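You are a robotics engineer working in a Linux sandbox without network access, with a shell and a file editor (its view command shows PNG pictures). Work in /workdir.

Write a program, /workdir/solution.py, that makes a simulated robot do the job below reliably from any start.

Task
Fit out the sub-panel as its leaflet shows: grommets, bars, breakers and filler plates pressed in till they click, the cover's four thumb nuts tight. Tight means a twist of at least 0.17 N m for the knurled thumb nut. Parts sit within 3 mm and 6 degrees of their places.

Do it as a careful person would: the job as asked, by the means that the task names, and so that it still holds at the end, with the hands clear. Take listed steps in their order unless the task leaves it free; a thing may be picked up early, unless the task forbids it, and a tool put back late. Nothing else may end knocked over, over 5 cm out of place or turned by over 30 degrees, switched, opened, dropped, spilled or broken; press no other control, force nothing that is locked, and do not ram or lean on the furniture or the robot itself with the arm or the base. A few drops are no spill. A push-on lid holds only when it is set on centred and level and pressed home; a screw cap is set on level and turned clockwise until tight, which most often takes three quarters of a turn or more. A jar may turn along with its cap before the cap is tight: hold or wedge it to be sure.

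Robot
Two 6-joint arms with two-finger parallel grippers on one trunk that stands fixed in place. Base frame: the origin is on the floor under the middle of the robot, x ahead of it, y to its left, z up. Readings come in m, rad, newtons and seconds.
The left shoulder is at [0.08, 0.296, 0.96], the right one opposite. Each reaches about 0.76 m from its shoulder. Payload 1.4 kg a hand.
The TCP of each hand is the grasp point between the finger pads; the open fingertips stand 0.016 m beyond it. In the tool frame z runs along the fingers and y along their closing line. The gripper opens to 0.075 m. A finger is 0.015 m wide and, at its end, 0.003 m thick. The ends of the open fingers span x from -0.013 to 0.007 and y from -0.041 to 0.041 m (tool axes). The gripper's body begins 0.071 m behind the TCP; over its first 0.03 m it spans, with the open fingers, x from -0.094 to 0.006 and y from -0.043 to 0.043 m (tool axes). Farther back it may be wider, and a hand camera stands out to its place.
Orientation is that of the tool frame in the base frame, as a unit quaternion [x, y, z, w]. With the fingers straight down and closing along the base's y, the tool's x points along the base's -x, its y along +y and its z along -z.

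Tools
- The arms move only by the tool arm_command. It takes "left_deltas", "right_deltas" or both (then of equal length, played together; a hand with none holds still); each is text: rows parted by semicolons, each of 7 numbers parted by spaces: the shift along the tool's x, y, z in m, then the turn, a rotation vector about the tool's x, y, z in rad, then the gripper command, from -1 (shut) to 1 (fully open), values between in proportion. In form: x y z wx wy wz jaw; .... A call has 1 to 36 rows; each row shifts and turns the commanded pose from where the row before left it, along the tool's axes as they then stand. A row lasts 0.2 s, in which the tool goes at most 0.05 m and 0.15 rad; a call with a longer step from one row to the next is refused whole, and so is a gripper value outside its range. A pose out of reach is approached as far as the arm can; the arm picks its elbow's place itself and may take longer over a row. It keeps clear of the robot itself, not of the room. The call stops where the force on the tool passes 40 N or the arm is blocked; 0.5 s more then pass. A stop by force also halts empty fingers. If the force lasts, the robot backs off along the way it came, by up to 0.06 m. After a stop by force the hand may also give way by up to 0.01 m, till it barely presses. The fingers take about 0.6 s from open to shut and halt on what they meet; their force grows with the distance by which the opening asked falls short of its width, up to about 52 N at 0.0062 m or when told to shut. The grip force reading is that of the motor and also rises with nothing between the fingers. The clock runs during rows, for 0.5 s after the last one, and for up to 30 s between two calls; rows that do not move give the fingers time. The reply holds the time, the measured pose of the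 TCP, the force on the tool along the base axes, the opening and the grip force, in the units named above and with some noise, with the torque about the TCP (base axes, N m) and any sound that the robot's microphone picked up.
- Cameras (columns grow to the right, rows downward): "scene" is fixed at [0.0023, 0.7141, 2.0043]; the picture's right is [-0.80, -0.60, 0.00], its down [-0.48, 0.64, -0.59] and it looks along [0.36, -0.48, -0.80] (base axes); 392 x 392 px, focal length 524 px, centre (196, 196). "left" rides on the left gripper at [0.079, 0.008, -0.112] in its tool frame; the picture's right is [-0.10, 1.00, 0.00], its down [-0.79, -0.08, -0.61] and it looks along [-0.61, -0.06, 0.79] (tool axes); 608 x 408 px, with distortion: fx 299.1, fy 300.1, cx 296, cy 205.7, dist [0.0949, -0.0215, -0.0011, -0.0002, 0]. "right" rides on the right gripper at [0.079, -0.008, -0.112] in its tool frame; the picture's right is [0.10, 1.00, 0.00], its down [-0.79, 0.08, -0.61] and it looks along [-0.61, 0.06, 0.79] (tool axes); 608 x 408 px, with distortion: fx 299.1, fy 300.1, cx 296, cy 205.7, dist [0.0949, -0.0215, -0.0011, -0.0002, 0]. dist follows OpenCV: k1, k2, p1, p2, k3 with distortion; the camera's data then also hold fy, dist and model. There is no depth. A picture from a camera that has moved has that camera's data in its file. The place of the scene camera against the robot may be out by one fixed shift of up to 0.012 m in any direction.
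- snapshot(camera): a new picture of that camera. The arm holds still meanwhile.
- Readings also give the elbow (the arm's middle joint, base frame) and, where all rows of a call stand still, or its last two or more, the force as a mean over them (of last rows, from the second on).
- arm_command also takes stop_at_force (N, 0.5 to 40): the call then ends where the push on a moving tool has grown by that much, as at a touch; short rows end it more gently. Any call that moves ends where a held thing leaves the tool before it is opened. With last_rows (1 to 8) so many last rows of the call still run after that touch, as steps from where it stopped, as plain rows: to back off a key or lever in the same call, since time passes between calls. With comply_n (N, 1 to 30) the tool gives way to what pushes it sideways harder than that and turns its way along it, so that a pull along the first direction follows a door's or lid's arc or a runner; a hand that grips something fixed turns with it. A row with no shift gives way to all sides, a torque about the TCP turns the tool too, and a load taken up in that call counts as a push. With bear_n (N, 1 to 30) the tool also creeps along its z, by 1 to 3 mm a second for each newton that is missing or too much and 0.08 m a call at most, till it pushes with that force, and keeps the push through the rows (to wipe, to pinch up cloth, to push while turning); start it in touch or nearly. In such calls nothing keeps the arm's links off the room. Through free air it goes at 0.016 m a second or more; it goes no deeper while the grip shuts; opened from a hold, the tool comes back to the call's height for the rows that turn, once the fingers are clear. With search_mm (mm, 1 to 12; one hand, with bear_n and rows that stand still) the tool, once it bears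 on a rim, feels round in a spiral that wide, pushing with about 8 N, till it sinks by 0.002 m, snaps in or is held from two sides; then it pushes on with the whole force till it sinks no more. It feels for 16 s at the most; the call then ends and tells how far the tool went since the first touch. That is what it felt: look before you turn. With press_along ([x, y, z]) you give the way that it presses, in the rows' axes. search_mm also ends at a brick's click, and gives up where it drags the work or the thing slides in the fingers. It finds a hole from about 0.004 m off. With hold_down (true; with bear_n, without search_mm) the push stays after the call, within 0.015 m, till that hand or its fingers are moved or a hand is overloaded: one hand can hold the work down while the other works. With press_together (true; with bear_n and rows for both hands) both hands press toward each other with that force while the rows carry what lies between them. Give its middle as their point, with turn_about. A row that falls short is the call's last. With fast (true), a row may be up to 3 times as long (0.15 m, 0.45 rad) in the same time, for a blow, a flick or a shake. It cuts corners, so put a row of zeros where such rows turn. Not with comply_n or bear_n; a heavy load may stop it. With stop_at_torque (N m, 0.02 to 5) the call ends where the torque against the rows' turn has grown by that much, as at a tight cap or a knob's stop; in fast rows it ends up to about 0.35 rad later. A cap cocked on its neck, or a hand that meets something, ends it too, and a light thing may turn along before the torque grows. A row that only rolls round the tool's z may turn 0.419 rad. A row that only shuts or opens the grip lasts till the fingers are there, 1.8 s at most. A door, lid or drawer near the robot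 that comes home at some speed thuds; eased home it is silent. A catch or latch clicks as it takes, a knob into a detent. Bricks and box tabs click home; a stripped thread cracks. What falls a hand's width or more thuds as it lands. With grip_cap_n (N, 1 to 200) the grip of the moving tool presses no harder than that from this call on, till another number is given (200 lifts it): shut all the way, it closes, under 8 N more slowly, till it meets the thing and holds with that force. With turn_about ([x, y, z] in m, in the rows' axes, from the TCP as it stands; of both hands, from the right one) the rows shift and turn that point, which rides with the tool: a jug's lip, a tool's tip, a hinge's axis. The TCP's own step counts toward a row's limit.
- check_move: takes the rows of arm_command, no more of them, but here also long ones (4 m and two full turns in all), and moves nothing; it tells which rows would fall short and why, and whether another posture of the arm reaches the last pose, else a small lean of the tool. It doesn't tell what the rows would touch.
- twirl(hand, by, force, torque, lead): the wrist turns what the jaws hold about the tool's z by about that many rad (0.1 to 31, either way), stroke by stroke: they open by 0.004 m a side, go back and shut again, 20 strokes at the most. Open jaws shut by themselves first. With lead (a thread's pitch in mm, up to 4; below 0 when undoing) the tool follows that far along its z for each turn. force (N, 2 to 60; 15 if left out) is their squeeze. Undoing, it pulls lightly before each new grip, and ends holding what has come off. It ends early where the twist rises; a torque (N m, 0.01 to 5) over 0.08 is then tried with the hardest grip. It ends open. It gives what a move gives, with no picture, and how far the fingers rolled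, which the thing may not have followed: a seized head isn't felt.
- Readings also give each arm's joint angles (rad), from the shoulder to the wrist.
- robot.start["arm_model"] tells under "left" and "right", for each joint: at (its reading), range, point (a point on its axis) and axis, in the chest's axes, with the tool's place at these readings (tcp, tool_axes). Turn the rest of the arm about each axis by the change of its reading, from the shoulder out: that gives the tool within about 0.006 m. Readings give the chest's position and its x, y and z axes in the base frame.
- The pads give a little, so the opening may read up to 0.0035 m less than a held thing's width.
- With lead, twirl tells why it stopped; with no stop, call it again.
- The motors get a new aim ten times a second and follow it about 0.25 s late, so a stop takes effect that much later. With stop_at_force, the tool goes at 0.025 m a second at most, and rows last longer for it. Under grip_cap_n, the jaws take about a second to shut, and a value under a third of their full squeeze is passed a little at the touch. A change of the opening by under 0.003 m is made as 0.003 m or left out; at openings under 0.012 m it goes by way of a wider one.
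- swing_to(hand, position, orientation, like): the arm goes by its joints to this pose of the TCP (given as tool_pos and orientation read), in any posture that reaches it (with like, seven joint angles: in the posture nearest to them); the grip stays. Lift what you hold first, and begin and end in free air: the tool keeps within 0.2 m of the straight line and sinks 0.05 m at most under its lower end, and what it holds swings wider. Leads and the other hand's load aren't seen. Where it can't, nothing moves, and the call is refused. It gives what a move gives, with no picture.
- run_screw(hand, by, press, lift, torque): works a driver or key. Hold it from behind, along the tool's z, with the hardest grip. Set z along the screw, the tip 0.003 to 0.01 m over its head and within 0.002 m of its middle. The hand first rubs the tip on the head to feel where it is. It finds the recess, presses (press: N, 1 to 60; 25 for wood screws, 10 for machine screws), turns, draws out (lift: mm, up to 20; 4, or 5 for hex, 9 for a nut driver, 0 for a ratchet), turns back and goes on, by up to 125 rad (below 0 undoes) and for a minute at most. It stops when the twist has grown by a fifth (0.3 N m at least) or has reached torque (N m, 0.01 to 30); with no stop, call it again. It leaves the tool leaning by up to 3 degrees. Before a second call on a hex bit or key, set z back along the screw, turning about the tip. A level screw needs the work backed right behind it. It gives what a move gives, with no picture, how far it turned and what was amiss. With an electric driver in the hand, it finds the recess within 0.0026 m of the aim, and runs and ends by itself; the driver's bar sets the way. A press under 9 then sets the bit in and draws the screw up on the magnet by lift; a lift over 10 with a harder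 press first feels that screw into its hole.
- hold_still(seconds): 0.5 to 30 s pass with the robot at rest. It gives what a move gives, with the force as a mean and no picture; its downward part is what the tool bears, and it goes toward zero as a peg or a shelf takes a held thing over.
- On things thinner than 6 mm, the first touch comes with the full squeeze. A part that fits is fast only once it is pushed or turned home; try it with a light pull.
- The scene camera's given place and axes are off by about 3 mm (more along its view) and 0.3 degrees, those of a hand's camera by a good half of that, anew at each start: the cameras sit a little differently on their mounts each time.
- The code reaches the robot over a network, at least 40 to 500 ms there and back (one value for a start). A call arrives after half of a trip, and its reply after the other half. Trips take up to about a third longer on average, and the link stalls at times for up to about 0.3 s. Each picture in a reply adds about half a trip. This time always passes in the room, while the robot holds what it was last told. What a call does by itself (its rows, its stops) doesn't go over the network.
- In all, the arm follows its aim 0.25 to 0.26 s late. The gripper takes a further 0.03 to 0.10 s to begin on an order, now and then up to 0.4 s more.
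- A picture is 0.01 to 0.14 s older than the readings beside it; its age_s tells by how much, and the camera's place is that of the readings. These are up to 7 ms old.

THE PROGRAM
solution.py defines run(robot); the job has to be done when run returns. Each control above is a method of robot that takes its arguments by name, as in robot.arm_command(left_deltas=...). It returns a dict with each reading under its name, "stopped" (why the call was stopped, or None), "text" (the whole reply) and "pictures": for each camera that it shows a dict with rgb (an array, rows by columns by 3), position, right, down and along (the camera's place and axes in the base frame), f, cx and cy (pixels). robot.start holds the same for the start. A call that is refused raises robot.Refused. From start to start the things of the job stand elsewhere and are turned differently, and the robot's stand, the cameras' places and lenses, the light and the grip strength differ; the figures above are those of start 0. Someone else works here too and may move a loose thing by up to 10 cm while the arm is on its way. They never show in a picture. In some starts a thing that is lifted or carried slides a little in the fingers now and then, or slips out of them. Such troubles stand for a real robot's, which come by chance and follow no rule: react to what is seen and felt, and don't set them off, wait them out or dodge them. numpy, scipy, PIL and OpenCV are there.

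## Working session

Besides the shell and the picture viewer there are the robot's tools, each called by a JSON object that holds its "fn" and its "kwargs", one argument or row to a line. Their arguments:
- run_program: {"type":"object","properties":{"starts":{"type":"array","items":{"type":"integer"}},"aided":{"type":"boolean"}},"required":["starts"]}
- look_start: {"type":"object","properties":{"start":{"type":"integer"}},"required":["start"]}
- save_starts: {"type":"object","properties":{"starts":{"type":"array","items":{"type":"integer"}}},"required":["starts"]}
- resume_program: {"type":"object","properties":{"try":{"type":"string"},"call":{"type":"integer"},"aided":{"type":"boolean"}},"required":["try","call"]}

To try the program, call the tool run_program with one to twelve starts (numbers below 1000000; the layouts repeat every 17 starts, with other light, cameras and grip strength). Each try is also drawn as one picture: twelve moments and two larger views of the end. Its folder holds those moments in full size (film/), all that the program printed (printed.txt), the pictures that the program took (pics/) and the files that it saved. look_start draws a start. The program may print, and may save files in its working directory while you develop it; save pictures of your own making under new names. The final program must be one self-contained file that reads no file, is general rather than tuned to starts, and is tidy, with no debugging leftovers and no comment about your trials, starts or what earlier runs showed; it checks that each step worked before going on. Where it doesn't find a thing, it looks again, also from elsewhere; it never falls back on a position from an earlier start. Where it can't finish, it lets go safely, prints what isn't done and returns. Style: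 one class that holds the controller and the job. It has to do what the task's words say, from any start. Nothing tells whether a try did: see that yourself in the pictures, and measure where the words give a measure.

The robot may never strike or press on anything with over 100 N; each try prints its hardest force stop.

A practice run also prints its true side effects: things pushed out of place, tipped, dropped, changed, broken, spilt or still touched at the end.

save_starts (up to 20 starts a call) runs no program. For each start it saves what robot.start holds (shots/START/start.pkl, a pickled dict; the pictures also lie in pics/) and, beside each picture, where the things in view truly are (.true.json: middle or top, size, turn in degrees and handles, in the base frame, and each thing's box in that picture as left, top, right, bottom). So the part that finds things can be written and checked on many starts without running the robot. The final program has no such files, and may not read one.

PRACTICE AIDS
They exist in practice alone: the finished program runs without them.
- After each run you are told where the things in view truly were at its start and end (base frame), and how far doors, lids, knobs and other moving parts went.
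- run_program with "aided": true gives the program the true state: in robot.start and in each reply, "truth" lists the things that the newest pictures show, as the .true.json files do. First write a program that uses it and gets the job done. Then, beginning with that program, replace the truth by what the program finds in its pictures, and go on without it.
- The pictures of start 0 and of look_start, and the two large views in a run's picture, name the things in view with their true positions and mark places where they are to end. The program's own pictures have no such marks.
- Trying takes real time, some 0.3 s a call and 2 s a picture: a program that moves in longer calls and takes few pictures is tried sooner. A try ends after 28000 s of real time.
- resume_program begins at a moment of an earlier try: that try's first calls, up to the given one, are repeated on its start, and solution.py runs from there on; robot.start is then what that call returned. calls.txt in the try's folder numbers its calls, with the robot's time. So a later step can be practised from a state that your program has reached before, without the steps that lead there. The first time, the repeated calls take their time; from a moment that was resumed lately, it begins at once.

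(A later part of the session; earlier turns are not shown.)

```bash
cd /workdir; cat src/j_seat.py src/k_run.py
```

```text
    # ------------------------------------------------------------ seating a part

    def seen_pose(self, view, thing, pose, at, spread):
        """Where a view shows a fixed thing (None: the panel), judged at one place on it."""
        back = inv(view.pose)
        others = [(model, back @ T) for model, T in self.scene(thing)[1 if thing else 2:]]
        problem = view, thing.kind.model if thing else PANEL, back @ pose, others
        found = fit(*problem, stiffness(spread, 0.004, at), (5, 3, 2, 1.5))
        if found and found.score < 0.45:
            found = seek(*problem, stiffness(3 * spread, 0.01, at))
        if found: log(f'   local {found.score:.2f} {found.count}', (twist(inv(pose @ at) @ view.pose @ found.T @ at) * 1000).round(1))  #dbg
        return view.pose @ found.T if found and found.score > 0.45 and found.count > 80 else pose

    def sight_seat(self, hand, seat):
        """Look at the held part and at its seat (given on the panel); gives the tool's pose that would seat it."""
        view = self.look(hand)
        if not self.fit_held(view, hand):
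            raise Setback('the part does not show in the fingers')
        if hand.held.kind.name.endswith('breaker'):
            self.check_ends(view, hand)
        panel = self.seen_pose(view, None, self.panel, seat, 0.001)
        for cover in self.parts if hand.held.kind.name == 'filler plate' else ():
            if cover.kind.name == 'cover':
                at = inv(cover.pose) @ self.panel @ seat
                shift = put(inv(panel) @ self.seen_pose(view, cover, cover.pose, at, 0.0015), at[:3, 3]) - seat[:3, 3]
                seat = frame(shift * (0.3, 1, 0)) @ seat
        return panel @ seat @ hand.grip.tool

    def hover(self, hand, seat):
        """Bring the held part as near over its seat as it can go untouched; gives the tool's pose that would seat it."""
        part, heights, sides = hand.held, np.arange(0.11, 0.011, -0.002), np.outer((0, 0.003, -0.003), self.panel[:3, X])
        poses = lifted(frame(sides)[:, None] @ self.panel @ seat, heights)
        room = gaps(self.scene(part)[1:], put(poses, part.kind.skin)).min(-1)
        clear = np.cumprod(room > 0.004, 1).sum(1)
        side = np.argmax(clear + (3, 0, 0))
        high, low = heights[clear[0] - 1] + 0.003, heights[clear[side] - 1]
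        self.rest(self.other(hand))
        self.travel(hand, self.raised(hand, lifted(self.panel @ seat @ hand.grip.tool, high), 0.02))
        for step in range(2):
            T = self.sight_seat(hand, seat)
            for height in (high, low)[:1 + step * bool(side)]:
                goal = lifted(frame(sides[side]) @ T, height)
                self.slide(hand, goal)
                self.settle(hand, goal, 0.001, self.foot(hand))
        return T

    @staticmethod
    def foot(hand):
        return inv(hand.grip.tool)[:3, 3]

    def lower(self, hand, T):
        """Let the held part down over its place till a light push sinks it no more; gives its height."""
        point = self.foot(hand)
        lowest, stalls = self.miss(hand, T, point)[Z], 0
        trace = []  #dbg
        while stalls < 3 and lowest > -0.006:
            if stalls < 2:
                self.correct(hand, lifted(T, self.miss(hand, T, point)[Z] - 0.003 - 0.001 * stalls), point, 0, False)
            else:
                self.press(hand, T, np.outer((1, 2, 2), -UP), point)
            height = self.miss(hand, T, point)[Z]
            lowest, stalls = (height, 0) if height < lowest - 0.001 else (lowest, stalls + 1)
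            trace.append(' '.join(map(str, (self.panel[:3, :3].T @ self.miss(hand, T, point) * 1000).round(1))) + ' |')  #dbg
        log('   down', len(trace), *trace[-2:])  #dbg
        return self.miss(hand, T, point)[Z]

    def wiggle(self, hand, T, sway):
        """Rub the held part round over its seat under a light load, so that it drops in where it is caught on a rim."""
        angle, size = np.arange(34) * 0.55, np.r_[np.linspace(0.25, 1, 30), 0.75, 0.5, 0.25, 0] * sway
        self.press(hand, T, np.c_[size * np.cos(angle), size * np.sin(angle), np.full(34, -2.0)], self.foot(hand))
        log('   wiggled', (self.panel[:3, :3].T @ self.miss(hand, T, self.foot(hand)) * 1000).round(1))  #dbg
        return self.miss(hand, T, self.foot(hand))[Z]

    def enter(self, hand, seat, depth, sway):
        """Feel the held part into its seat; yields the tool's pose each time that it sinks to within a depth of it.

        Each try goes where the seat is likeliest to be; a camera errs the most along its line of sight."""
        T, deflections = self.hover(hand, seat), 0
        sight = put(T, self.foot(hand)) - (T @ self.camera_mount(hand))[:3, 3]
        spread = 0.001 ** 2 * np.eye(3) + 0.0025 ** 2 * np.outer(sight * (1, 1, 0), sight * (1, 1, 0)) / (sight @ sight)
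        odds = np.exp(-0.5 * (NUDGES @ np.linalg.inv(spread) * NUDGES).sum(1))
        for count in range(9 if sway else 14):
            if count:
                self.slide(hand, lifted(self.tool(hand), 0.008))
                T = self.sight_seat(hand, seat)
            nudge = NUDGES[(np.exp(-(norm(NUDGES[:, None] - NUDGES) / 0.0014) ** 2) @ odds).argmax()]
            aim = frame(nudge) @ T
            self.settle(hand, lifted(aim, self.miss(hand, T, self.foot(hand))[Z]), 0.001, self.foot(hand), 5, 0.003)
            height = self.lower(hand, aim)
            for _ in range(3):
                if sway and height > -0.0005:
                    before, height = height, self.wiggle(hand, aim, sway)
                    if height < depth or height > before - 0.0015:
                        break
                    height = self.lower(hand, aim)
            miss = self.miss(hand, T, self.foot(hand)) * (1, 1, 0)
            log('   nudged', (nudge[:2] * 1000).round(1), (miss[:2] * 1000).round(1), (sight / norm(sight)).round(2), f'{height * 1000:.1f}')  #dbg
            if height < depth and norm(miss) < 0.006:
                yield frame(miss) @ T
            for tried in (miss, nudge):
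                odds *= 1 - 0.6 * np.exp(-(norm(NUDGES - tried) / 0.0016) ** 2)
            deflections += norm(miss - nudge) > 0.0045
            if deflections > 2:
                break

    def leave(self, hand, pose, spare):
        part, hand.held = hand.held, None
        part.pose, part.fitted = pose, True
        self.let_go(hand, spare)
        self.withdraw(hand)
        return part

    def push_home(self, hand, seat):
        """Press the held part into its seat, ever harder till it clicks."""
        self.clicked, ramp = False, np.r_[np.linspace(0.1, 1, 10), 1, 1, 1, np.linspace(0.85, 0, 7)]
        depth = 0.006 if hand.held.kind.name == 'grommet' else 0.004
        for hardest, T in zip((25, 30, 36), self.enter(hand, seat, depth, SWAY)):
            for force in np.linspace(14, hardest, 3):
                try:
                    self.press(hand, T, np.outer(force * ramp, -UP), self.foot(hand))
                except Setback:
                    self.check_hold(hand)
                    self.regain(hand)
                log(f'   thrust {force:.0f}', (self.panel[:3, :3].T @ self.miss(hand, T, self.foot(hand)) * 1000).round(1), np.degrees(twist(inv(self.panel @ seat) @ self.tool(hand) @ inv(hand.grip.tool))[3:]).round(1), self.clicked)  #dbg
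                if self.clicked:
                    self.leave(hand, self.panel @ seat, 0.005)
                    return True
        return False

    def lay_cover(self, hand, seat):
        for _ in self.enter(hand, seat, 0.004, SWAY):
            cover = self.leave(hand, self.panel @ seat, 0.012)
            self.recheck(self.look(hand), cover)
            return True
        return False

    def start_nut(self, hand, seat):
        for _ in self.enter(hand, seat, 0.011, 0):
            self.leave(hand, self.panel @ seat, 0.012)
            return True
        return False

    # ------------------------------------------------------------ winding a nut down

    def best_arc(self, nut):
        """The hand, and its poses in steps of 3 degrees clockwise, that turn a nut the farthest in one stroke."""
        grips, best = grips_of(nut.kind.name), NS(value=0)
        tools = lifted((nut.pose @ about(Z, np.radians(np.arange(0, -720, -3))))[:, None] @ grips.tool, 0.001)
        for hand in self.hands:
            postures = self.joints(hand, tools[:120])
            free = (slack(hand.arm, postures) > 0.08) & (tools[0, :, Z, Z] < -0.4)
            free[free] = self.arm_room(hand, postures[free], self.obstacles(nut), 0.038) > 0.0015
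            for bend, worth in ((0.8, 1), (0, 0.5)):
                run = np.zeros(len(grips.tool), int)
                for i, row in enumerate(np.tile(free & (postures[..., 2] > bend), (2, 1))):
                    run = np.minimum((run + 1) * row, 80)
                    value = run * worth * grips.worth * tools[0, :, Z, Z] ** 2
                    k = value.argmax()
                    if value[k] > best.value:
                        best = NS(value=value[k], hand=hand, tools=tools[i + 1 - run[k]:i + 1, k], grip=subset(grips, k))
        if best.value < 1:
            raise Setback('no hand can turn the nut')
        return best

    def grip_nut(self, hand, T, point, squeeze):
        self.settle(hand, T, 0.0012, point, tries=5)
        self.set_jaw(hand, 0, grip_cap_n=squeeze)
        log(f'   nut gripped {hand.width * 1000:.1f}')  #dbg
        if abs(hand.width - 0.023) > 0.003:
            raise Setback('the nut is not between the fingers')

    def twist_on(self, hand):
        """The twist on a nut, as both the wrist's lag and the reading show it."""
        lag = (hand.aim - hand.q - hand.bias - STICTION)[5] * SPRINGS[5] / -self.tool(hand)[Z, Z]
        if lag > 0.15: log(f'   twist {lag:.2f}/{hand.moment[Z]:.2f}')  #dbg
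        return min(lag, hand.moment[Z])

    def turn(self, hand, pieces, **options):
        """Turn the gripped nut along an arc, piece by piece; True as soon as it takes the full twist."""
        for piece in pieces:
            self.move(hand, self.joints(hand, piece), free=False, **options)
            if self.twist_on(hand) > TIGHT:
                return True
        return False

    def wind(self, nut):
        """Turn a nut down its stud stroke by stroke, till it takes the full twist."""
        arc = self.best_arc(nut)
        hand, point, limit, snug, tight = arc.hand, inv(arc.grip.tool)[:3, 3], max(9, nut.turns + 3), False, False
        log(f'   arc {hand.name} {len(arc.tools) * 3} lean {np.degrees(np.arccos(-arc.tools[0, Z, Z])):.0f}')  #dbg
        self.rest(self.other(hand))
        hand.jaw = 2 * 0.038 / FULL_OPENING - 1
        self.travel(hand, self.raised(hand, arc.tools[0], 0.04))
        at = inv(self.panel) @ nut.pose
        panel = self.seen_pose(self.look(hand), None, self.panel, at, 0.001)
        tools = frame(put(panel, at[:3, 3]) - nut.pose[:3, 3]) @ arc.tools
        self.settle(hand, lifted(tools[0], 0.02), 0.002, point)
        self.slide(hand, tools[0])
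        while nut.turns < limit:
            self.grip_nut(hand, tools[0], point, 35 if nut.turns < 5 and not snug else 200)
            if snug:
                tight, snug = self.turn(hand, tools[1:12, None]), False
            else:
                late = nut.turns + len(tools) / 120 > 5.3
                try:
                    pieces = np.array_split(tools[1:], late * len(tools) // 20 + 1)
                    snug = self.turn(hand, pieces, stop_at_torque=0.25 if late else 0.35) or nut.turns > 7
                except Setback:
                    snug = True
                log(f'   stroke {nut.turns:.1f}', hand.moment, ((hand.aim - hand.q) * 1000).round(), (self.miss(hand, tools[0], point) * 1000).round(1))  #dbg
            done = norm(twist(inv(tools) @ self.tool(hand))[:, 3:]).argmin()
            nut.turns += (done + 1) / 120
            self.set_jaw(hand, 0.038, grip_cap_n=200)
            if hand.astray:
                self.regain(hand)
            if tight:
                break
            self.move(hand, self.joints(hand, tools[done::-1]))
        self.withdraw(hand)
        log(f'   wound {nut.turns:.1f}', tight)  #dbg
        return tight

    # ------------------------------------------------------------ the job

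    def recover(self):
        """After a setback: get the hands free and under control."""
        for hand in self.hands:
            if not hand.held and hand.jaw == -1 and hand.width > 0.004:
                self.set_jaw(hand, hand.width + 0.012)
            if hand.astray:
                self.regain(hand, 0.01)
            with suppress(Setback):
                self.check_hold(hand)
        if all(hand.held for hand in self.hands):
            self.let_go(self.hands[0], 0.012)
            self.withdraw(self.hands[0])

    def look_again(self, kind, widely):
        """Look for what was lost. If no part of a kind can be had time and again, doubt what is known of the loose ones."""
        if self.losses():
            self.search(3, [lost.spot for lost in self.losses()])
            widely &= self.missing(kind) > 0 or self.mishaps > 2
        if widely and self.mishaps > 1:
            family = next(family for family in FAMILIES if kind in family)
            self.parts = [part for part in self.parts if part.fitted or self.mishaps < 4 and part.kind not in family]
        if widely:
            self.search(8 if self.mishaps == 1 else 12)

    def step(self, task):
        """One try at a step of the leaflet; True if it is done."""
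        nut = next((part for part in self.parts if part.fitted
                    and norm((part.pose - self.panel @ task.seat)[:3, 3]) < 0.005), None)
        if task.kind.name == 'thumb nut' and nut:
            return self.wind(nut)
        if task.kind.name == 'neutral bar':
            self.gather()
        hand, seat = self.bring(task)
        checkpoint(self, 'brought')  #dbg
        if {'thumb nut': self.start_nut, 'cover': self.lay_cover}.get(task.kind.name, self.push_home)(hand, seat):
            return task.kind.name != 'thumb nut' or self.step(task)
        self.failures.append(self.panel @ seat @ hand.grip.tool)
        return False

    def do(self, task):
        """Try a step of the leaflet in ever more different ways; True if it is done."""
        trouble, self.failures = None, []
        for self.mishaps in range(7):
            try:
                if self.mishaps:
                    self.recover()
                    self.look_again(task.kind, isinstance(trouble, NoWay))
                if self.holder() and self.mishaps in (2, 5):
                    self.put_down(self.holder())
                trouble = None
                if self.step(task):
                    return True
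                log('FAILED', task.place)  #dbg
            except self.troubles as setback:
                log('SETBACK', task.place, setback)  #dbg
                trouble = setback
        return False

    def prepare(self):
        """Survey the table, from other places if that fails; False if the panel is not found."""
        for attempt in range(3):
            with suppress(*self.troubles):
                self.survey(attempt)
                return True
        return False

    def clear_away(self):
        """Lay down what is still held and take the hands out of the way."""
        for hand in self.hands * 3:
            with suppress(*self.troubles):
                self.recover()
                if hand.held:
                    self.put_down(hand)
                self.rest(hand)

    def work(self):
        """Follow the leaflet as far as it goes; gives the steps that are not done."""
        undone = list(LEAFLET)
        if self.prepare():
            while undone and self.do(undone[0]):
                undone.pop(0)
            self.clear_away()
        return undone


def run(robot):
    undone = [f'{task.kind.name} ({task.place})' for task in Job(robot).work()]
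    print('Not done: ' + ', '.join(undone) if undone else 'The panel is fitted out.')
```

```bash
cd /workdir; cat src/i_act.py
```

```text
    # ------------------------------------------------------------ looking

    def survey(self, attempt=0):
        """Look over the table with both hands, calibrate the arms on the panel and find the parts."""
        views = []
        for hand in self.hands if not attempt else ():
            self.fit_mount(self.view_of(hand, self.robot.start['pictures'][hand.name]))
        for hand in self.hands:
            if hand.astray:
                self.regain(hand)
            hand.jaw = -1
            self.move(hand, [self.home(hand)])
        for hand in self.hands:
            for heading, reach, height, lean in SURVEY:
                heading = np.radians(heading - 10 * attempt) * hand.side
                at = 0.06 + reach * np.cos(heading), 0.3 * hand.side + reach * np.sin(heading), height
                self.move(hand, [self.joints(hand, aimed(at, heading, np.radians(lean)))])
                views.append(self.snapshot(hand))
            hand.wood = wood_tone(views[-len(SURVEY):])
            self.move(hand, [self.home(hand)])
        self.survey_panel(views)
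        for view in views: keep(self, view, 'survey')  #dbg
        self.bounds = [(BACKDROP, self.panel), (CLUTTER, self.panel)]
        self.search(6, views=views)
        self.bounds.pop()
        for _ in range(2):
            if any(map(self.missing, KINDS.values())):
                self.search(4, views=views)
        self.lay_out(views)

    def survey_panel(self, views):
        """Find the panel in the first views and calibrate both arms on it."""
        spotted = [(view, found) for view in views if (found := self.spot_panel(view))]
        for view, found in sorted(spotted, key=lambda pair: pair[1].score):
            self.panel = view.pose @ found.T
            self.sight_panel(view, found)
        for doubt in (0.04, 0.015) if spotted else ():
            self.calibrate()
            self.sightings = []
            for view in views:
                self.check_panel(self.locate(view), doubt)
        if len({sighting.hand.name for sighting in self.sightings}) < 2:
            raise Setback('the panel does not show to both hands')
        self.calibrate()

    def check_panel(self, view, doubt=0.015):
        """Sight the panel where a view shows it, allowing for so much doubt about the way the camera points."""
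        back = inv(view.pose)
        problem = view, PANEL, back @ self.panel, [(model, back @ T) for model, T in self.scene()[2:]]
        found = fit(*problem)
        if found and found.score < 0.56:
            found = seek(*problem, stiffness(0.006, doubt, inv(self.panel) @ view.pose @ frame((0, 0, -0.05))))
        if found and found.score > 0.5 and found.count > 250:
            self.sight_panel(view, found)

    def look(self, hand):
        """A new picture; where it shows the panel, it adds to the calibration."""
        self.carry()
        view, count = self.snapshot(hand), len(self.sightings)
        self.check_panel(view)
        if len(self.sightings) > count:
            self.calibrate()
            self.locate(view)
            self.carry()
        keep(self, view, _caller())  #dbg
        return view

    def vantages(self, hand, spot, distances):
        """Clear postures that have a spot in the free half of the picture, and the camera's pose at each."""
        toward = np.arctan2(*(spot - hand.arm.links[0])[[Y, X]])
        heading, lean, roll, ahead = grid(toward + np.radians([-60, -30, 0, 30, 60]), np.radians([-20, 0, 18, 36, 54, 72]),
                                          np.radians([-100, -50, 0, 50, 100]), distances).T
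        tools = aimed(spot, heading, lean, roll) @ frame(np.outer(ahead, (0.25, 0, -1)) - (0.045, 0, 0))
        postures = self.joints(hand, tools)
        high = put(tools, np.vstack([WRIST.corners, PAD]))[..., Z].min(1) > TABLE_Z + 0.1
        postures = postures[high & (slack(hand.arm, postures) > 0.15)]
        postures = postures[self.room_along(hand, postures) > 0.012] if len(postures) else postures
        return postures, self.tool(hand, postures) @ self.camera_mount(hand)

    def in_sight(self, camera, spots, without=None):
        """Which of these spots a camera at this pose would see."""
        back = inv(camera)
        P = put(back, spots)
        rays = P / np.maximum(P[:, 2:], 1e-3)
        framed = (np.abs(rays[:, :2]) < (0.85, 0.58)).all(1)
        framed &= (rays[:, Y] < -0.17) | (np.abs(rays[:, X]) > 0.25 + 0.6 * rays[:, Y])
        things = self.scene(without)[1:] + [(TRUNK, np.eye(4))]
        framed[framed] = cast([(model, back @ T) for model, T in things], rays[framed]).depth > P[framed, Z] - 0.003
        return framed

    def shown(self, camera, spots):
        return self.in_sight(camera, spots) * (0.28 / norm(spots - camera[:3, 3])).clip(0, 0.9) ** 2

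    def search(self, count, near=None, views=None):
        """Look for the parts that are not known, about a spot or all over, wherever the given views show the least."""
        log('SEARCH', count, near, [k.name for k in KINDS.values() if self.missing(k)])  #dbg
        spots = self.surface(0.02, 0)
        reach = np.min([norm((spots - hand.arm.links[0])[:, :2]) for hand in self.hands], 0)
        spots = spots[(gaps(self.scene()[1:], spots) > 0.008) & (reach < 0.76) & (spots[:, X] > 0.14)]
        hints = [lost.spot for lost in self.doubts if self.missing(lost.kind)] if near is None else near
        hints = np.reshape(hints, (-1, 1, 3))
        need = np.exp(-(norm((spots - hints)[..., :2]) / 0.12) ** 2).max(0, initial=0.6 * (near is None))
        views = [] if views is None else views

        for view in views:
            need *= 1 - self.shown(view.pose, spots)
        for _ in range(count):
            spot = spots[self.random.choice(len(spots), p=need ** 4 / (need ** 4).sum())]
            some = spots[self.random.choice(len(spots), 150, p=need ** 2 / (need ** 2).sum())]
            options = [(hand, *option) for hand in self.hands if not hand.held
                       for option in zip(*self.vantages(hand, spot, (0.14, 0.22, 0.3)))]
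            options = [options[i] for i in self.random.permutation(len(options))[:60]]
            if options:
                hand, posture, _ = max(options, key=lambda option: self.shown(option[2], some).sum())
                with suppress(NoRoom):
                    self.rest(self.other(hand))
                    hand.jaw = -1
                    self.travel(hand, posture)
                    views.append(self.look(hand))
                    need *= 1 - self.shown(views[-1].pose, spots)
            need *= 1 - 0.5 * (norm(spots - spot) < 0.04)
        self.find_parts(views)

    def carry(self):
        for hand in self.hands:
            if hand.held:
                hand.held.pose = self.tool(hand) @ inv(hand.grip.tool)

    def held_pose(self, view, hand, tool, shift, turn):
        """Fit the held part to a view, from a grip and with so much sliding and turning between the pads."""
        part, mount = hand.held, self.camera_mount(hand)
        others = hand_shapes(hand.width, inv(mount), PALM) + self.around(view, part.pose, part)
        prior = stiffness((shift, 0.0004, shift), (0.01, turn, 0.01), tool @ frame(PAD))
        return seek(view, mirrored(part.kind.model), inv(tool @ mount), others, prior)

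    def fit_held(self, view, hand):
        """See how a part sits in the fingers; False if the view tells against it.

        Depth is hard to judge, so it takes strong signs to believe that it has slid."""
        mount, best = self.camera_mount(hand), None
        for spreads in ((0.0005, 0.04) if hand.grip.seen else (0.0015, 0.012), (0.005, 0.02), (0.007, 0.25)):
            found = self.held_pose(view, hand, hand.grip.tool, *spreads)
            if found:  #dbg
                log(f'   held {found.score:.2f} {found.count}', (twist(inv(hand.grip.tool @ frame(PAD)) @ inv(mount @ found.T) @ frame(PAD)) * 1000).round(1))  #dbg
            if found and found.score > (best.score + 0.17 if best else 0):
                best = found
            if best and best.score > 0.55:
                break
        if best and best.score > 0.3:
            hand.grip.tool, hand.grip.seen = inv(mount @ best.T), hand.grip.seen or best.score > 0.4
            self.carry()
        return not best or best.score > 0.22

    def check_ends(self, view, hand):
        """A breaker's ends look much alike from afar: make sure that the held one is the right way round."""
        tools = about(Z, np.array([0, np.pi])) @ hand.grip.tool
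        fits = [self.held_pose(view, hand, tool, 0.002, 0.02) for tool in tools]
        log('   ends', [round((found.good - 0.35).sum()) for found in fits if found])  #dbg
        if all(fits) and (fits[1].good - 0.35).sum() > (fits[0].good - 0.35).sum() + 5:
            hand.grip.tool, hand.grip.seen = tools[1], False
            self.carry()
            raise Setback('the breaker is held end for end')

    # ------------------------------------------------------------ taking, handing over and standing a part

    def take(self, hand, part, grip):
        """Bring the fingers round a part and shut them; if they miss it, they open and withdraw."""
        pad = grip.tool @ frame(PAD)
        if self.reach(hand, part.pose @ grip.tool):
            off = twist(inv(part.pose @ pad) @ self.tool(hand) @ frame(PAD)) * (1, 0, 1, 0, 1, 0)
            self.set_jaw(hand, 0, grip_cap_n=200)
            log(f'   closed {hand.width * 1000:.1f} of {grip.width * 1000:.1f}', self.reading[hand.name + '_grip_force'])  #dbg
            if -0.0045 < hand.width - grip.width < 0.002 + 1.5 * grip.extra:
                hand.held, hand.grip = part, NS(**{**vars(grip), 'tool': pad @ untwist(off) @ frame(-PAD), 'seen': False,
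                                                   'lay': part.pose})
                return True
            self.set_jaw(hand, max(hand.width, grip.width + grip.extra) + 0.012)
        self.withdraw(hand)
        return False

    def check_hold(self, hand):
        if hand.held and hand.width < hand.grip.width - 0.006:
            self.carry()
            self.forget(hand.held)
            hand.held = None
            raise Setback('the part has left the fingers')

    def let_go(self, hand, spare):
        self.carry()
        hand.held = None
        self.set_jaw(hand, hand.grip.width + hand.grip.extra + spare)

    def approach(self, hands, part, views=()):
        """Take one of these hands to where it sees the most of a part from close by, and otherwise than these views do."""
        spot, dots, best = put(part.pose, part.kind.middle), put(part.pose, part.kind.few[:, :3]), NS(merit=-1)
        for hand in hands:
            for posture, camera in zip(*self.vantages(hand, spot, (0.06, 0.1, 0.15, 0.22))):
                novelty = min([0.1] + [norm((camera - view.pose)[:3, 3]) for view in views])
                merit = novelty * self.in_sight(camera, dots, part).mean() / norm(camera[:3, 3] - spot)
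                best = NS(merit=merit, hand=hand, posture=posture) if merit > best.merit else best
        if best.merit < 0:
            raise NoRoom('there is no clear view of the part')
        self.rest(self.other(best.hand))
        self.travel(best.hand, best.posture)
        return best.hand

    def inspect(self, hand, part, postures):
        """Look closely at a part, best from one of these postures; gives the view if all lies as was thought."""
        self.rest(self.other(hand))
        merits = np.minimum(slack(hand.arm, postures) / 10, self.room_along(hand, postures)).clip(-1, 0.012)
        if merits.max(initial=0) < 0.003:
            self.approach([hand], part)
        else:
            self.travel(hand, postures[merits.argmax()])
        view, spot = self.look(hand), put(part.pose, part.kind.middle)
        return view if self.review(view, part) else self.search(2, spot, [view])

    def pick(self, plan):
        """Check a part by eye and take it, unless it lies otherwise than was planned for or does not come away."""
        hand, part, grip = plan.hand, plan.part, plan.grip
        part.pose, hand.jaw = plan.pose, min(1, 2 * (grip.width + grip.extra + 0.01) / FULL_OPENING - 1)
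        tools = part.pose @ grip.tool @ frame(np.outer((0.06, 0.04, 0.02, 0), -UP))
        tools = lifted(tools, (TABLE_Z + 0.105 - tools[:, Z, 3]).clip(0.02 * np.arange(4), 0.1))
        view = self.inspect(hand, part, self.joints(hand, tools))
        if not view or self.identify([self.read_paints(view, part)], part):
            return
        if self.ease(hand, part.pose[None], subset(grip, None), self.obstacles(part)) < 0.5 * plan.ease:
            return
        if not self.take(hand, part, grip):
            self.forget(part)
            raise Setback('the fingers missed the part')
        try:
            self.withdraw(hand)
        except Setback:
            if hand.held and norm(self.miss(hand, part.pose @ grip.tool)) < 0.015:
                hand.held = None
                self.forget(part)
            raise
        if not grip.extra:
            self.fit_held(self.look(hand), hand)

    def hand_over(self, hand, step):
        taker, part, grip = self.other(hand), hand.held, step.grip
        self.rest(taker)
        self.travel(hand, self.joints(hand, step.pose @ hand.grip.tool))
        self.carry()
        self.set_jaw(taker, grip.width + 0.012)
        self.travel(taker, self.joints(taker, self.way_out(taker, part.pose @ grip.tool)[1]))
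        view = self.look(taker)
        others = hand_shapes(hand.width, inv(view.pose) @ self.tool(hand), PALM)
        found = seek(view, part.kind.model, inv(view.pose) @ part.pose, others,
                     stiffness(0.003, 0.025, frame(part.kind.middle)))
        if found: log(f'   offered {found.score:.2f} {found.count}', (twist(inv(part.pose) @ view.pose @ found.T) * 1000).round(1))  #dbg
        if found and found.score > 0.3:
            part.pose = view.pose @ found.T
        if not self.take(taker, part, grip):
            raise Setback('the other hand missed the part')
        self.let_go(hand, 0.012)
        self.withdraw(hand)
        self.rest(hand)
        self.fit_held(self.look(taker), taker)

    def stand(self, hand, step):
        T = step.pose @ hand.grip.tool
        self.rest(self.other(hand))
        self.travel(hand, self.raised(hand, T, 0.05))
        self.slide(hand, lifted(T, 0.005))
        self.settle(hand, lifted(T, 0.005), 0.002)
        self.slide(hand, lifted(T, -0.003), 0.004, free=False)
        part = hand.held
        self.let_go(hand, 0.01)
        part.pose = frame((put(part.pose, part.kind.middle) - put(step.pose, part.kind.middle)) * (1, 1, 0)) @ step.pose
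        self.withdraw(hand)
        self.recheck(self.look(hand), part)

    def put_down(self, hand, shapes=()):
        """Lay the held part on a free place that is clear of these shapes: in a way it can rest, else as it is held."""
        part, kind = hand.held, hand.held.kind
        held = [frame(turn=twist(aimed((0, 0, 0), 0, lean) @ inv(hand.grip.tool))[3:]) @ frame(-kind.middle)
                for lean in (0, 0.5)]
        lay = frame(turn=twist(hand.grip.lay)[3:]) @ frame(-kind.middle)
        for rests in ([lay] if hand.grip.extra else [rest.pose for rest in kind.rests], held):
            rests = [NS(pose=lifted(T, -put(T, kind.skin)[:, Z].min())) for T in rests]
            places = [poses for rest in rests for poses in self.stages(part, rest, shapes)]
            poses = np.concatenate([np.zeros((0, 4, 4))] + places)
            score = self.ease(hand, poses, subset(hand.grip, None), self.obstacles(part)) * self.safety(poses)
            if score.any():
                return self.stand(hand, NS(pose=poses[score.argmax()]))
        if not shapes:
            raise Setback('there is no place to lay the part')
        self.put_down(hand)

    def holder(self):
        return next((hand for hand in self.hands if hand.held), None)

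    def in_panel(self, part):
        return (np.abs(put(inv(self.panel) @ part.pose, part.kind.middle)[:2]) < (0.165, 0.105)).all()

    def choose(self, task, parts):
        """The best way to pick up one of some parts for a task, with as few changes of grip as will do."""
        plan = NS(value=0, ease=0)
        for every, depth, enough in ((False, 0, 0.3), (False, 1, 0.1), (False, 2, 0.02), (True, 1, 0.02), (True, 2, 0)):
            plan = max([plan] + [self.best_pick(part, task, depth, every) for part in parts], key=lambda plan: plan.value)
            if plan.value > enough:
                break
        if plan.value: log(f'pick {task.kind.name} {plan.hand.name} depth {depth} value {plan.value:.2f} then {plan.step.how} ease {plan.ease:.2f}', put(plan.pose, task.kind.middle).round(3))  #dbg
        return plan

    def bring(self, task):
        """Get a part for a task into a hand, held so that it can be seated; gives the hand and the seat.

        One that has fallen into the panel goes first, since it would be in the way."""
        for tries in range(16):
            hand = self.holder()
            if hand is None:
                parts = [part for part in self.loose() if part.kind is task.kind]
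                parts = [part for part in parts if self.in_panel(part) and self.mishaps < 5] or parts
                plan = self.choose(task, parts)
                if plan.ease > 0.15 or not self.free(parts, task):
                    if not plan.value:
                        raise NoWay(f'no {task.kind.name} within reach')
                    self.pick(plan)
                continue
            if hand.held.kind is not task.kind or hand.grip.extra:
                self.put_down(hand)
                continue
            memo = {}
            for depth in range(3):
                (value,), (step,) = self.prospects(hand, hand.held, subset(hand.grip, None), task, depth, memo)
                if value > 0.1 * 0.4 ** depth * 0.6 ** tries:
                    break
            log(f'{step.how} {hand.name} depth {depth} value {value:.2f}')  #dbg
            if not value:
                self.put_down(hand)
            elif step.how == 'seat':
                return hand, inv(self.panel) @ step.pose
            else:
                self.hand_over(hand, step) if step.how == 'hand over' else self.stand(hand, step)
        raise Setback('the part was not brought to its seat')
```

```bash
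cd /workdir; ls runs/047_start102 | head; grep -n "filler\|task 1[78]\|TASK" runs/047_start102/log.txt | head -40; wc -l runs/047_start102/log.txt
```

```text
calls.txt
film
film.png
log.txt
pics
printed.txt
rec.pkl
solution.py
state_1072.txt
state_1086.txt
11:[24 42] SEARCH 6 None ['cover', '30 A breaker', '20 A breaker', '15 A breaker', 'neutral bar', 'ground bar', 'filler plate', 'grommet', 'thumb nut']
43:[39 99] found filler plate [0.389 0.088 0.75 ] 0.68 12971
46:[39 99] found filler plate [0.437 0.429 0.75 ] 0.68 5146
184:[214 432]    recheck filler plate 0.65 69/526 [ 1.4  1.8 -0. ] [-0.  0.  1.]
352:[388 830]    recheck filler plate 0.77 56/526 [ 1.4 -1.  -0.2] [ 0. -0. -8.]
397:[437 920]    recheck filler plate 0.56 172/526 [-0.6 -1.6 -0.6] [ 0.  0. 15.]
874:[1076 2123]    recheck filler plate 0.63 193/526 [-2.1  3.8 -0.1] [-0. -0. -0.]
1241:[1767 3492] CHECKPOINT 1767 task 17
1242:[1767 3492] pick filler plate right depth 1 value 0.22 then seat ease 0.98 [0.388 0.09  0.749]
1247:[1771 3506]    recheck filler plate 0.56 166/526 [ 0.3 -0.4 -0.5] [-0. -0.  5.]
1275:[1797 3548]    recheck filler plate 0.48 184/526 [-0.2 -0.6  0.2] [ 1. -0. -0.]
1276:[1797 3548] pick filler plate right depth 1 value 0.24 then seat ease 0.97 [0.38  0.129 0.75 ]
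1279:[1799 3552]    recheck filler plate 0.55 186/526 [ 0.4 -0.1  0.1] [ 0. -0. -1.]
1437:[1988 3879] FORGET filler plate [ 0.584 -0.171  0.885]
1438:[1988 3879] SEARCH 3 [array([ 0.5844025 , -0.17123628,  0.88532852])] ['filler plate']
1445:[1994 3893] hunted filler plate [ 0.667 -0.271  0.829] [0.35 0.11 0.93] 0.21 -56
1446:[1994 3893] pick filler plate left depth 2 value 0.06 then stand ease 0.85 [0.438 0.429 0.749]
1450:[1997 3923]    recheck filler plate 0.64 122/526 [-0.2  3.3  0.1] [ -0.   0. -15.]
1463:[2013 3946]    recheck filler plate 0.58 130/526 [-1.4 -0.5  0.4] [ 0. -0.  5.]
1464:[2013 3946] pick filler plate right depth 1 value 0.12 then seat ease 0.84 [0.438 0.17  0.75 ]
1468:[2016 3958]    recheck filler plate 0.65 170/526 [-0.3 -0.4 -0.2] [-0.  0. -8.]
1502:[2053 4025] RESULT 17 filler plate slot 9 True tries 6 cpu 49
1503:[2053 4025] CHECKPOINT 2053 task 18
1504:[2053 4025] SETBACK slot 10 no filler plate within reach
1505:[2053 4025] SEARCH 3 [array([ 0.5844025 , -0.17123628,  0.88532852])] ['filler plate']
1514:[2061 4049] hunted filler plate [ 0.732 -0.266  0.747] [-0.88 -0.14  0.45] 0.28 -13
1521:[2067 4074] hunted filler plate [ 0.763 -0.305  0.774] [-0.4  -0.3   0.87] 0.00 -inf
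1522:[2067 4074] SEARCH 8 None ['filler plate']
1540:[2084 4135] hunted filler plate [ 0.659 -0.193  0.86 ] [-0.03  0.16 -0.99] 0.00 -inf
1541:[2084 4135] SETBACK slot 10 no filler plate within reach
1542:[2084 4135] SEARCH 3 [array([ 0.5844025 , -0.17123628,  0.88532852])] ['filler plate']
1550:[2091 4174] hunted filler plate [ 0.657 -0.265  0.859] [ 0.34 -0.29 -0.9 ] 0.00 -inf
1551:[2091 4174] SEARCH 12 None ['filler plate']
1585:[2124 4285] hunted filler plate [ 0.74  -0.177  0.755] [-0.07 -0.24 -0.97] 0.29 -20
1593:[2131 4319] hunted filler plate [ 0.746 -0.165  0.75 ] [-0.28 -0.1  -0.96] 0.26 -53
1594:[2131 4319] SETBACK slot 10 no filler plate within reach
1595:[2131 4319] SEARCH 3 [array([ 0.5844025 , -0.17123628,  0.88532852])] ['filler plate']
1603:[2138 4357] hunted filler plate [ 0.638 -0.221  0.861] [-0.96 -0.26  0.09] 0.25 -51
1604:[2138 4357] SEARCH 12 None ['filler plate']
1634:[2167 4456] hunted filler plate [ 0.742 -0.161  0.759] [-0.46 -0.52  0.72] 0.22 -34
1769 runs/047_start102/log.txt
```

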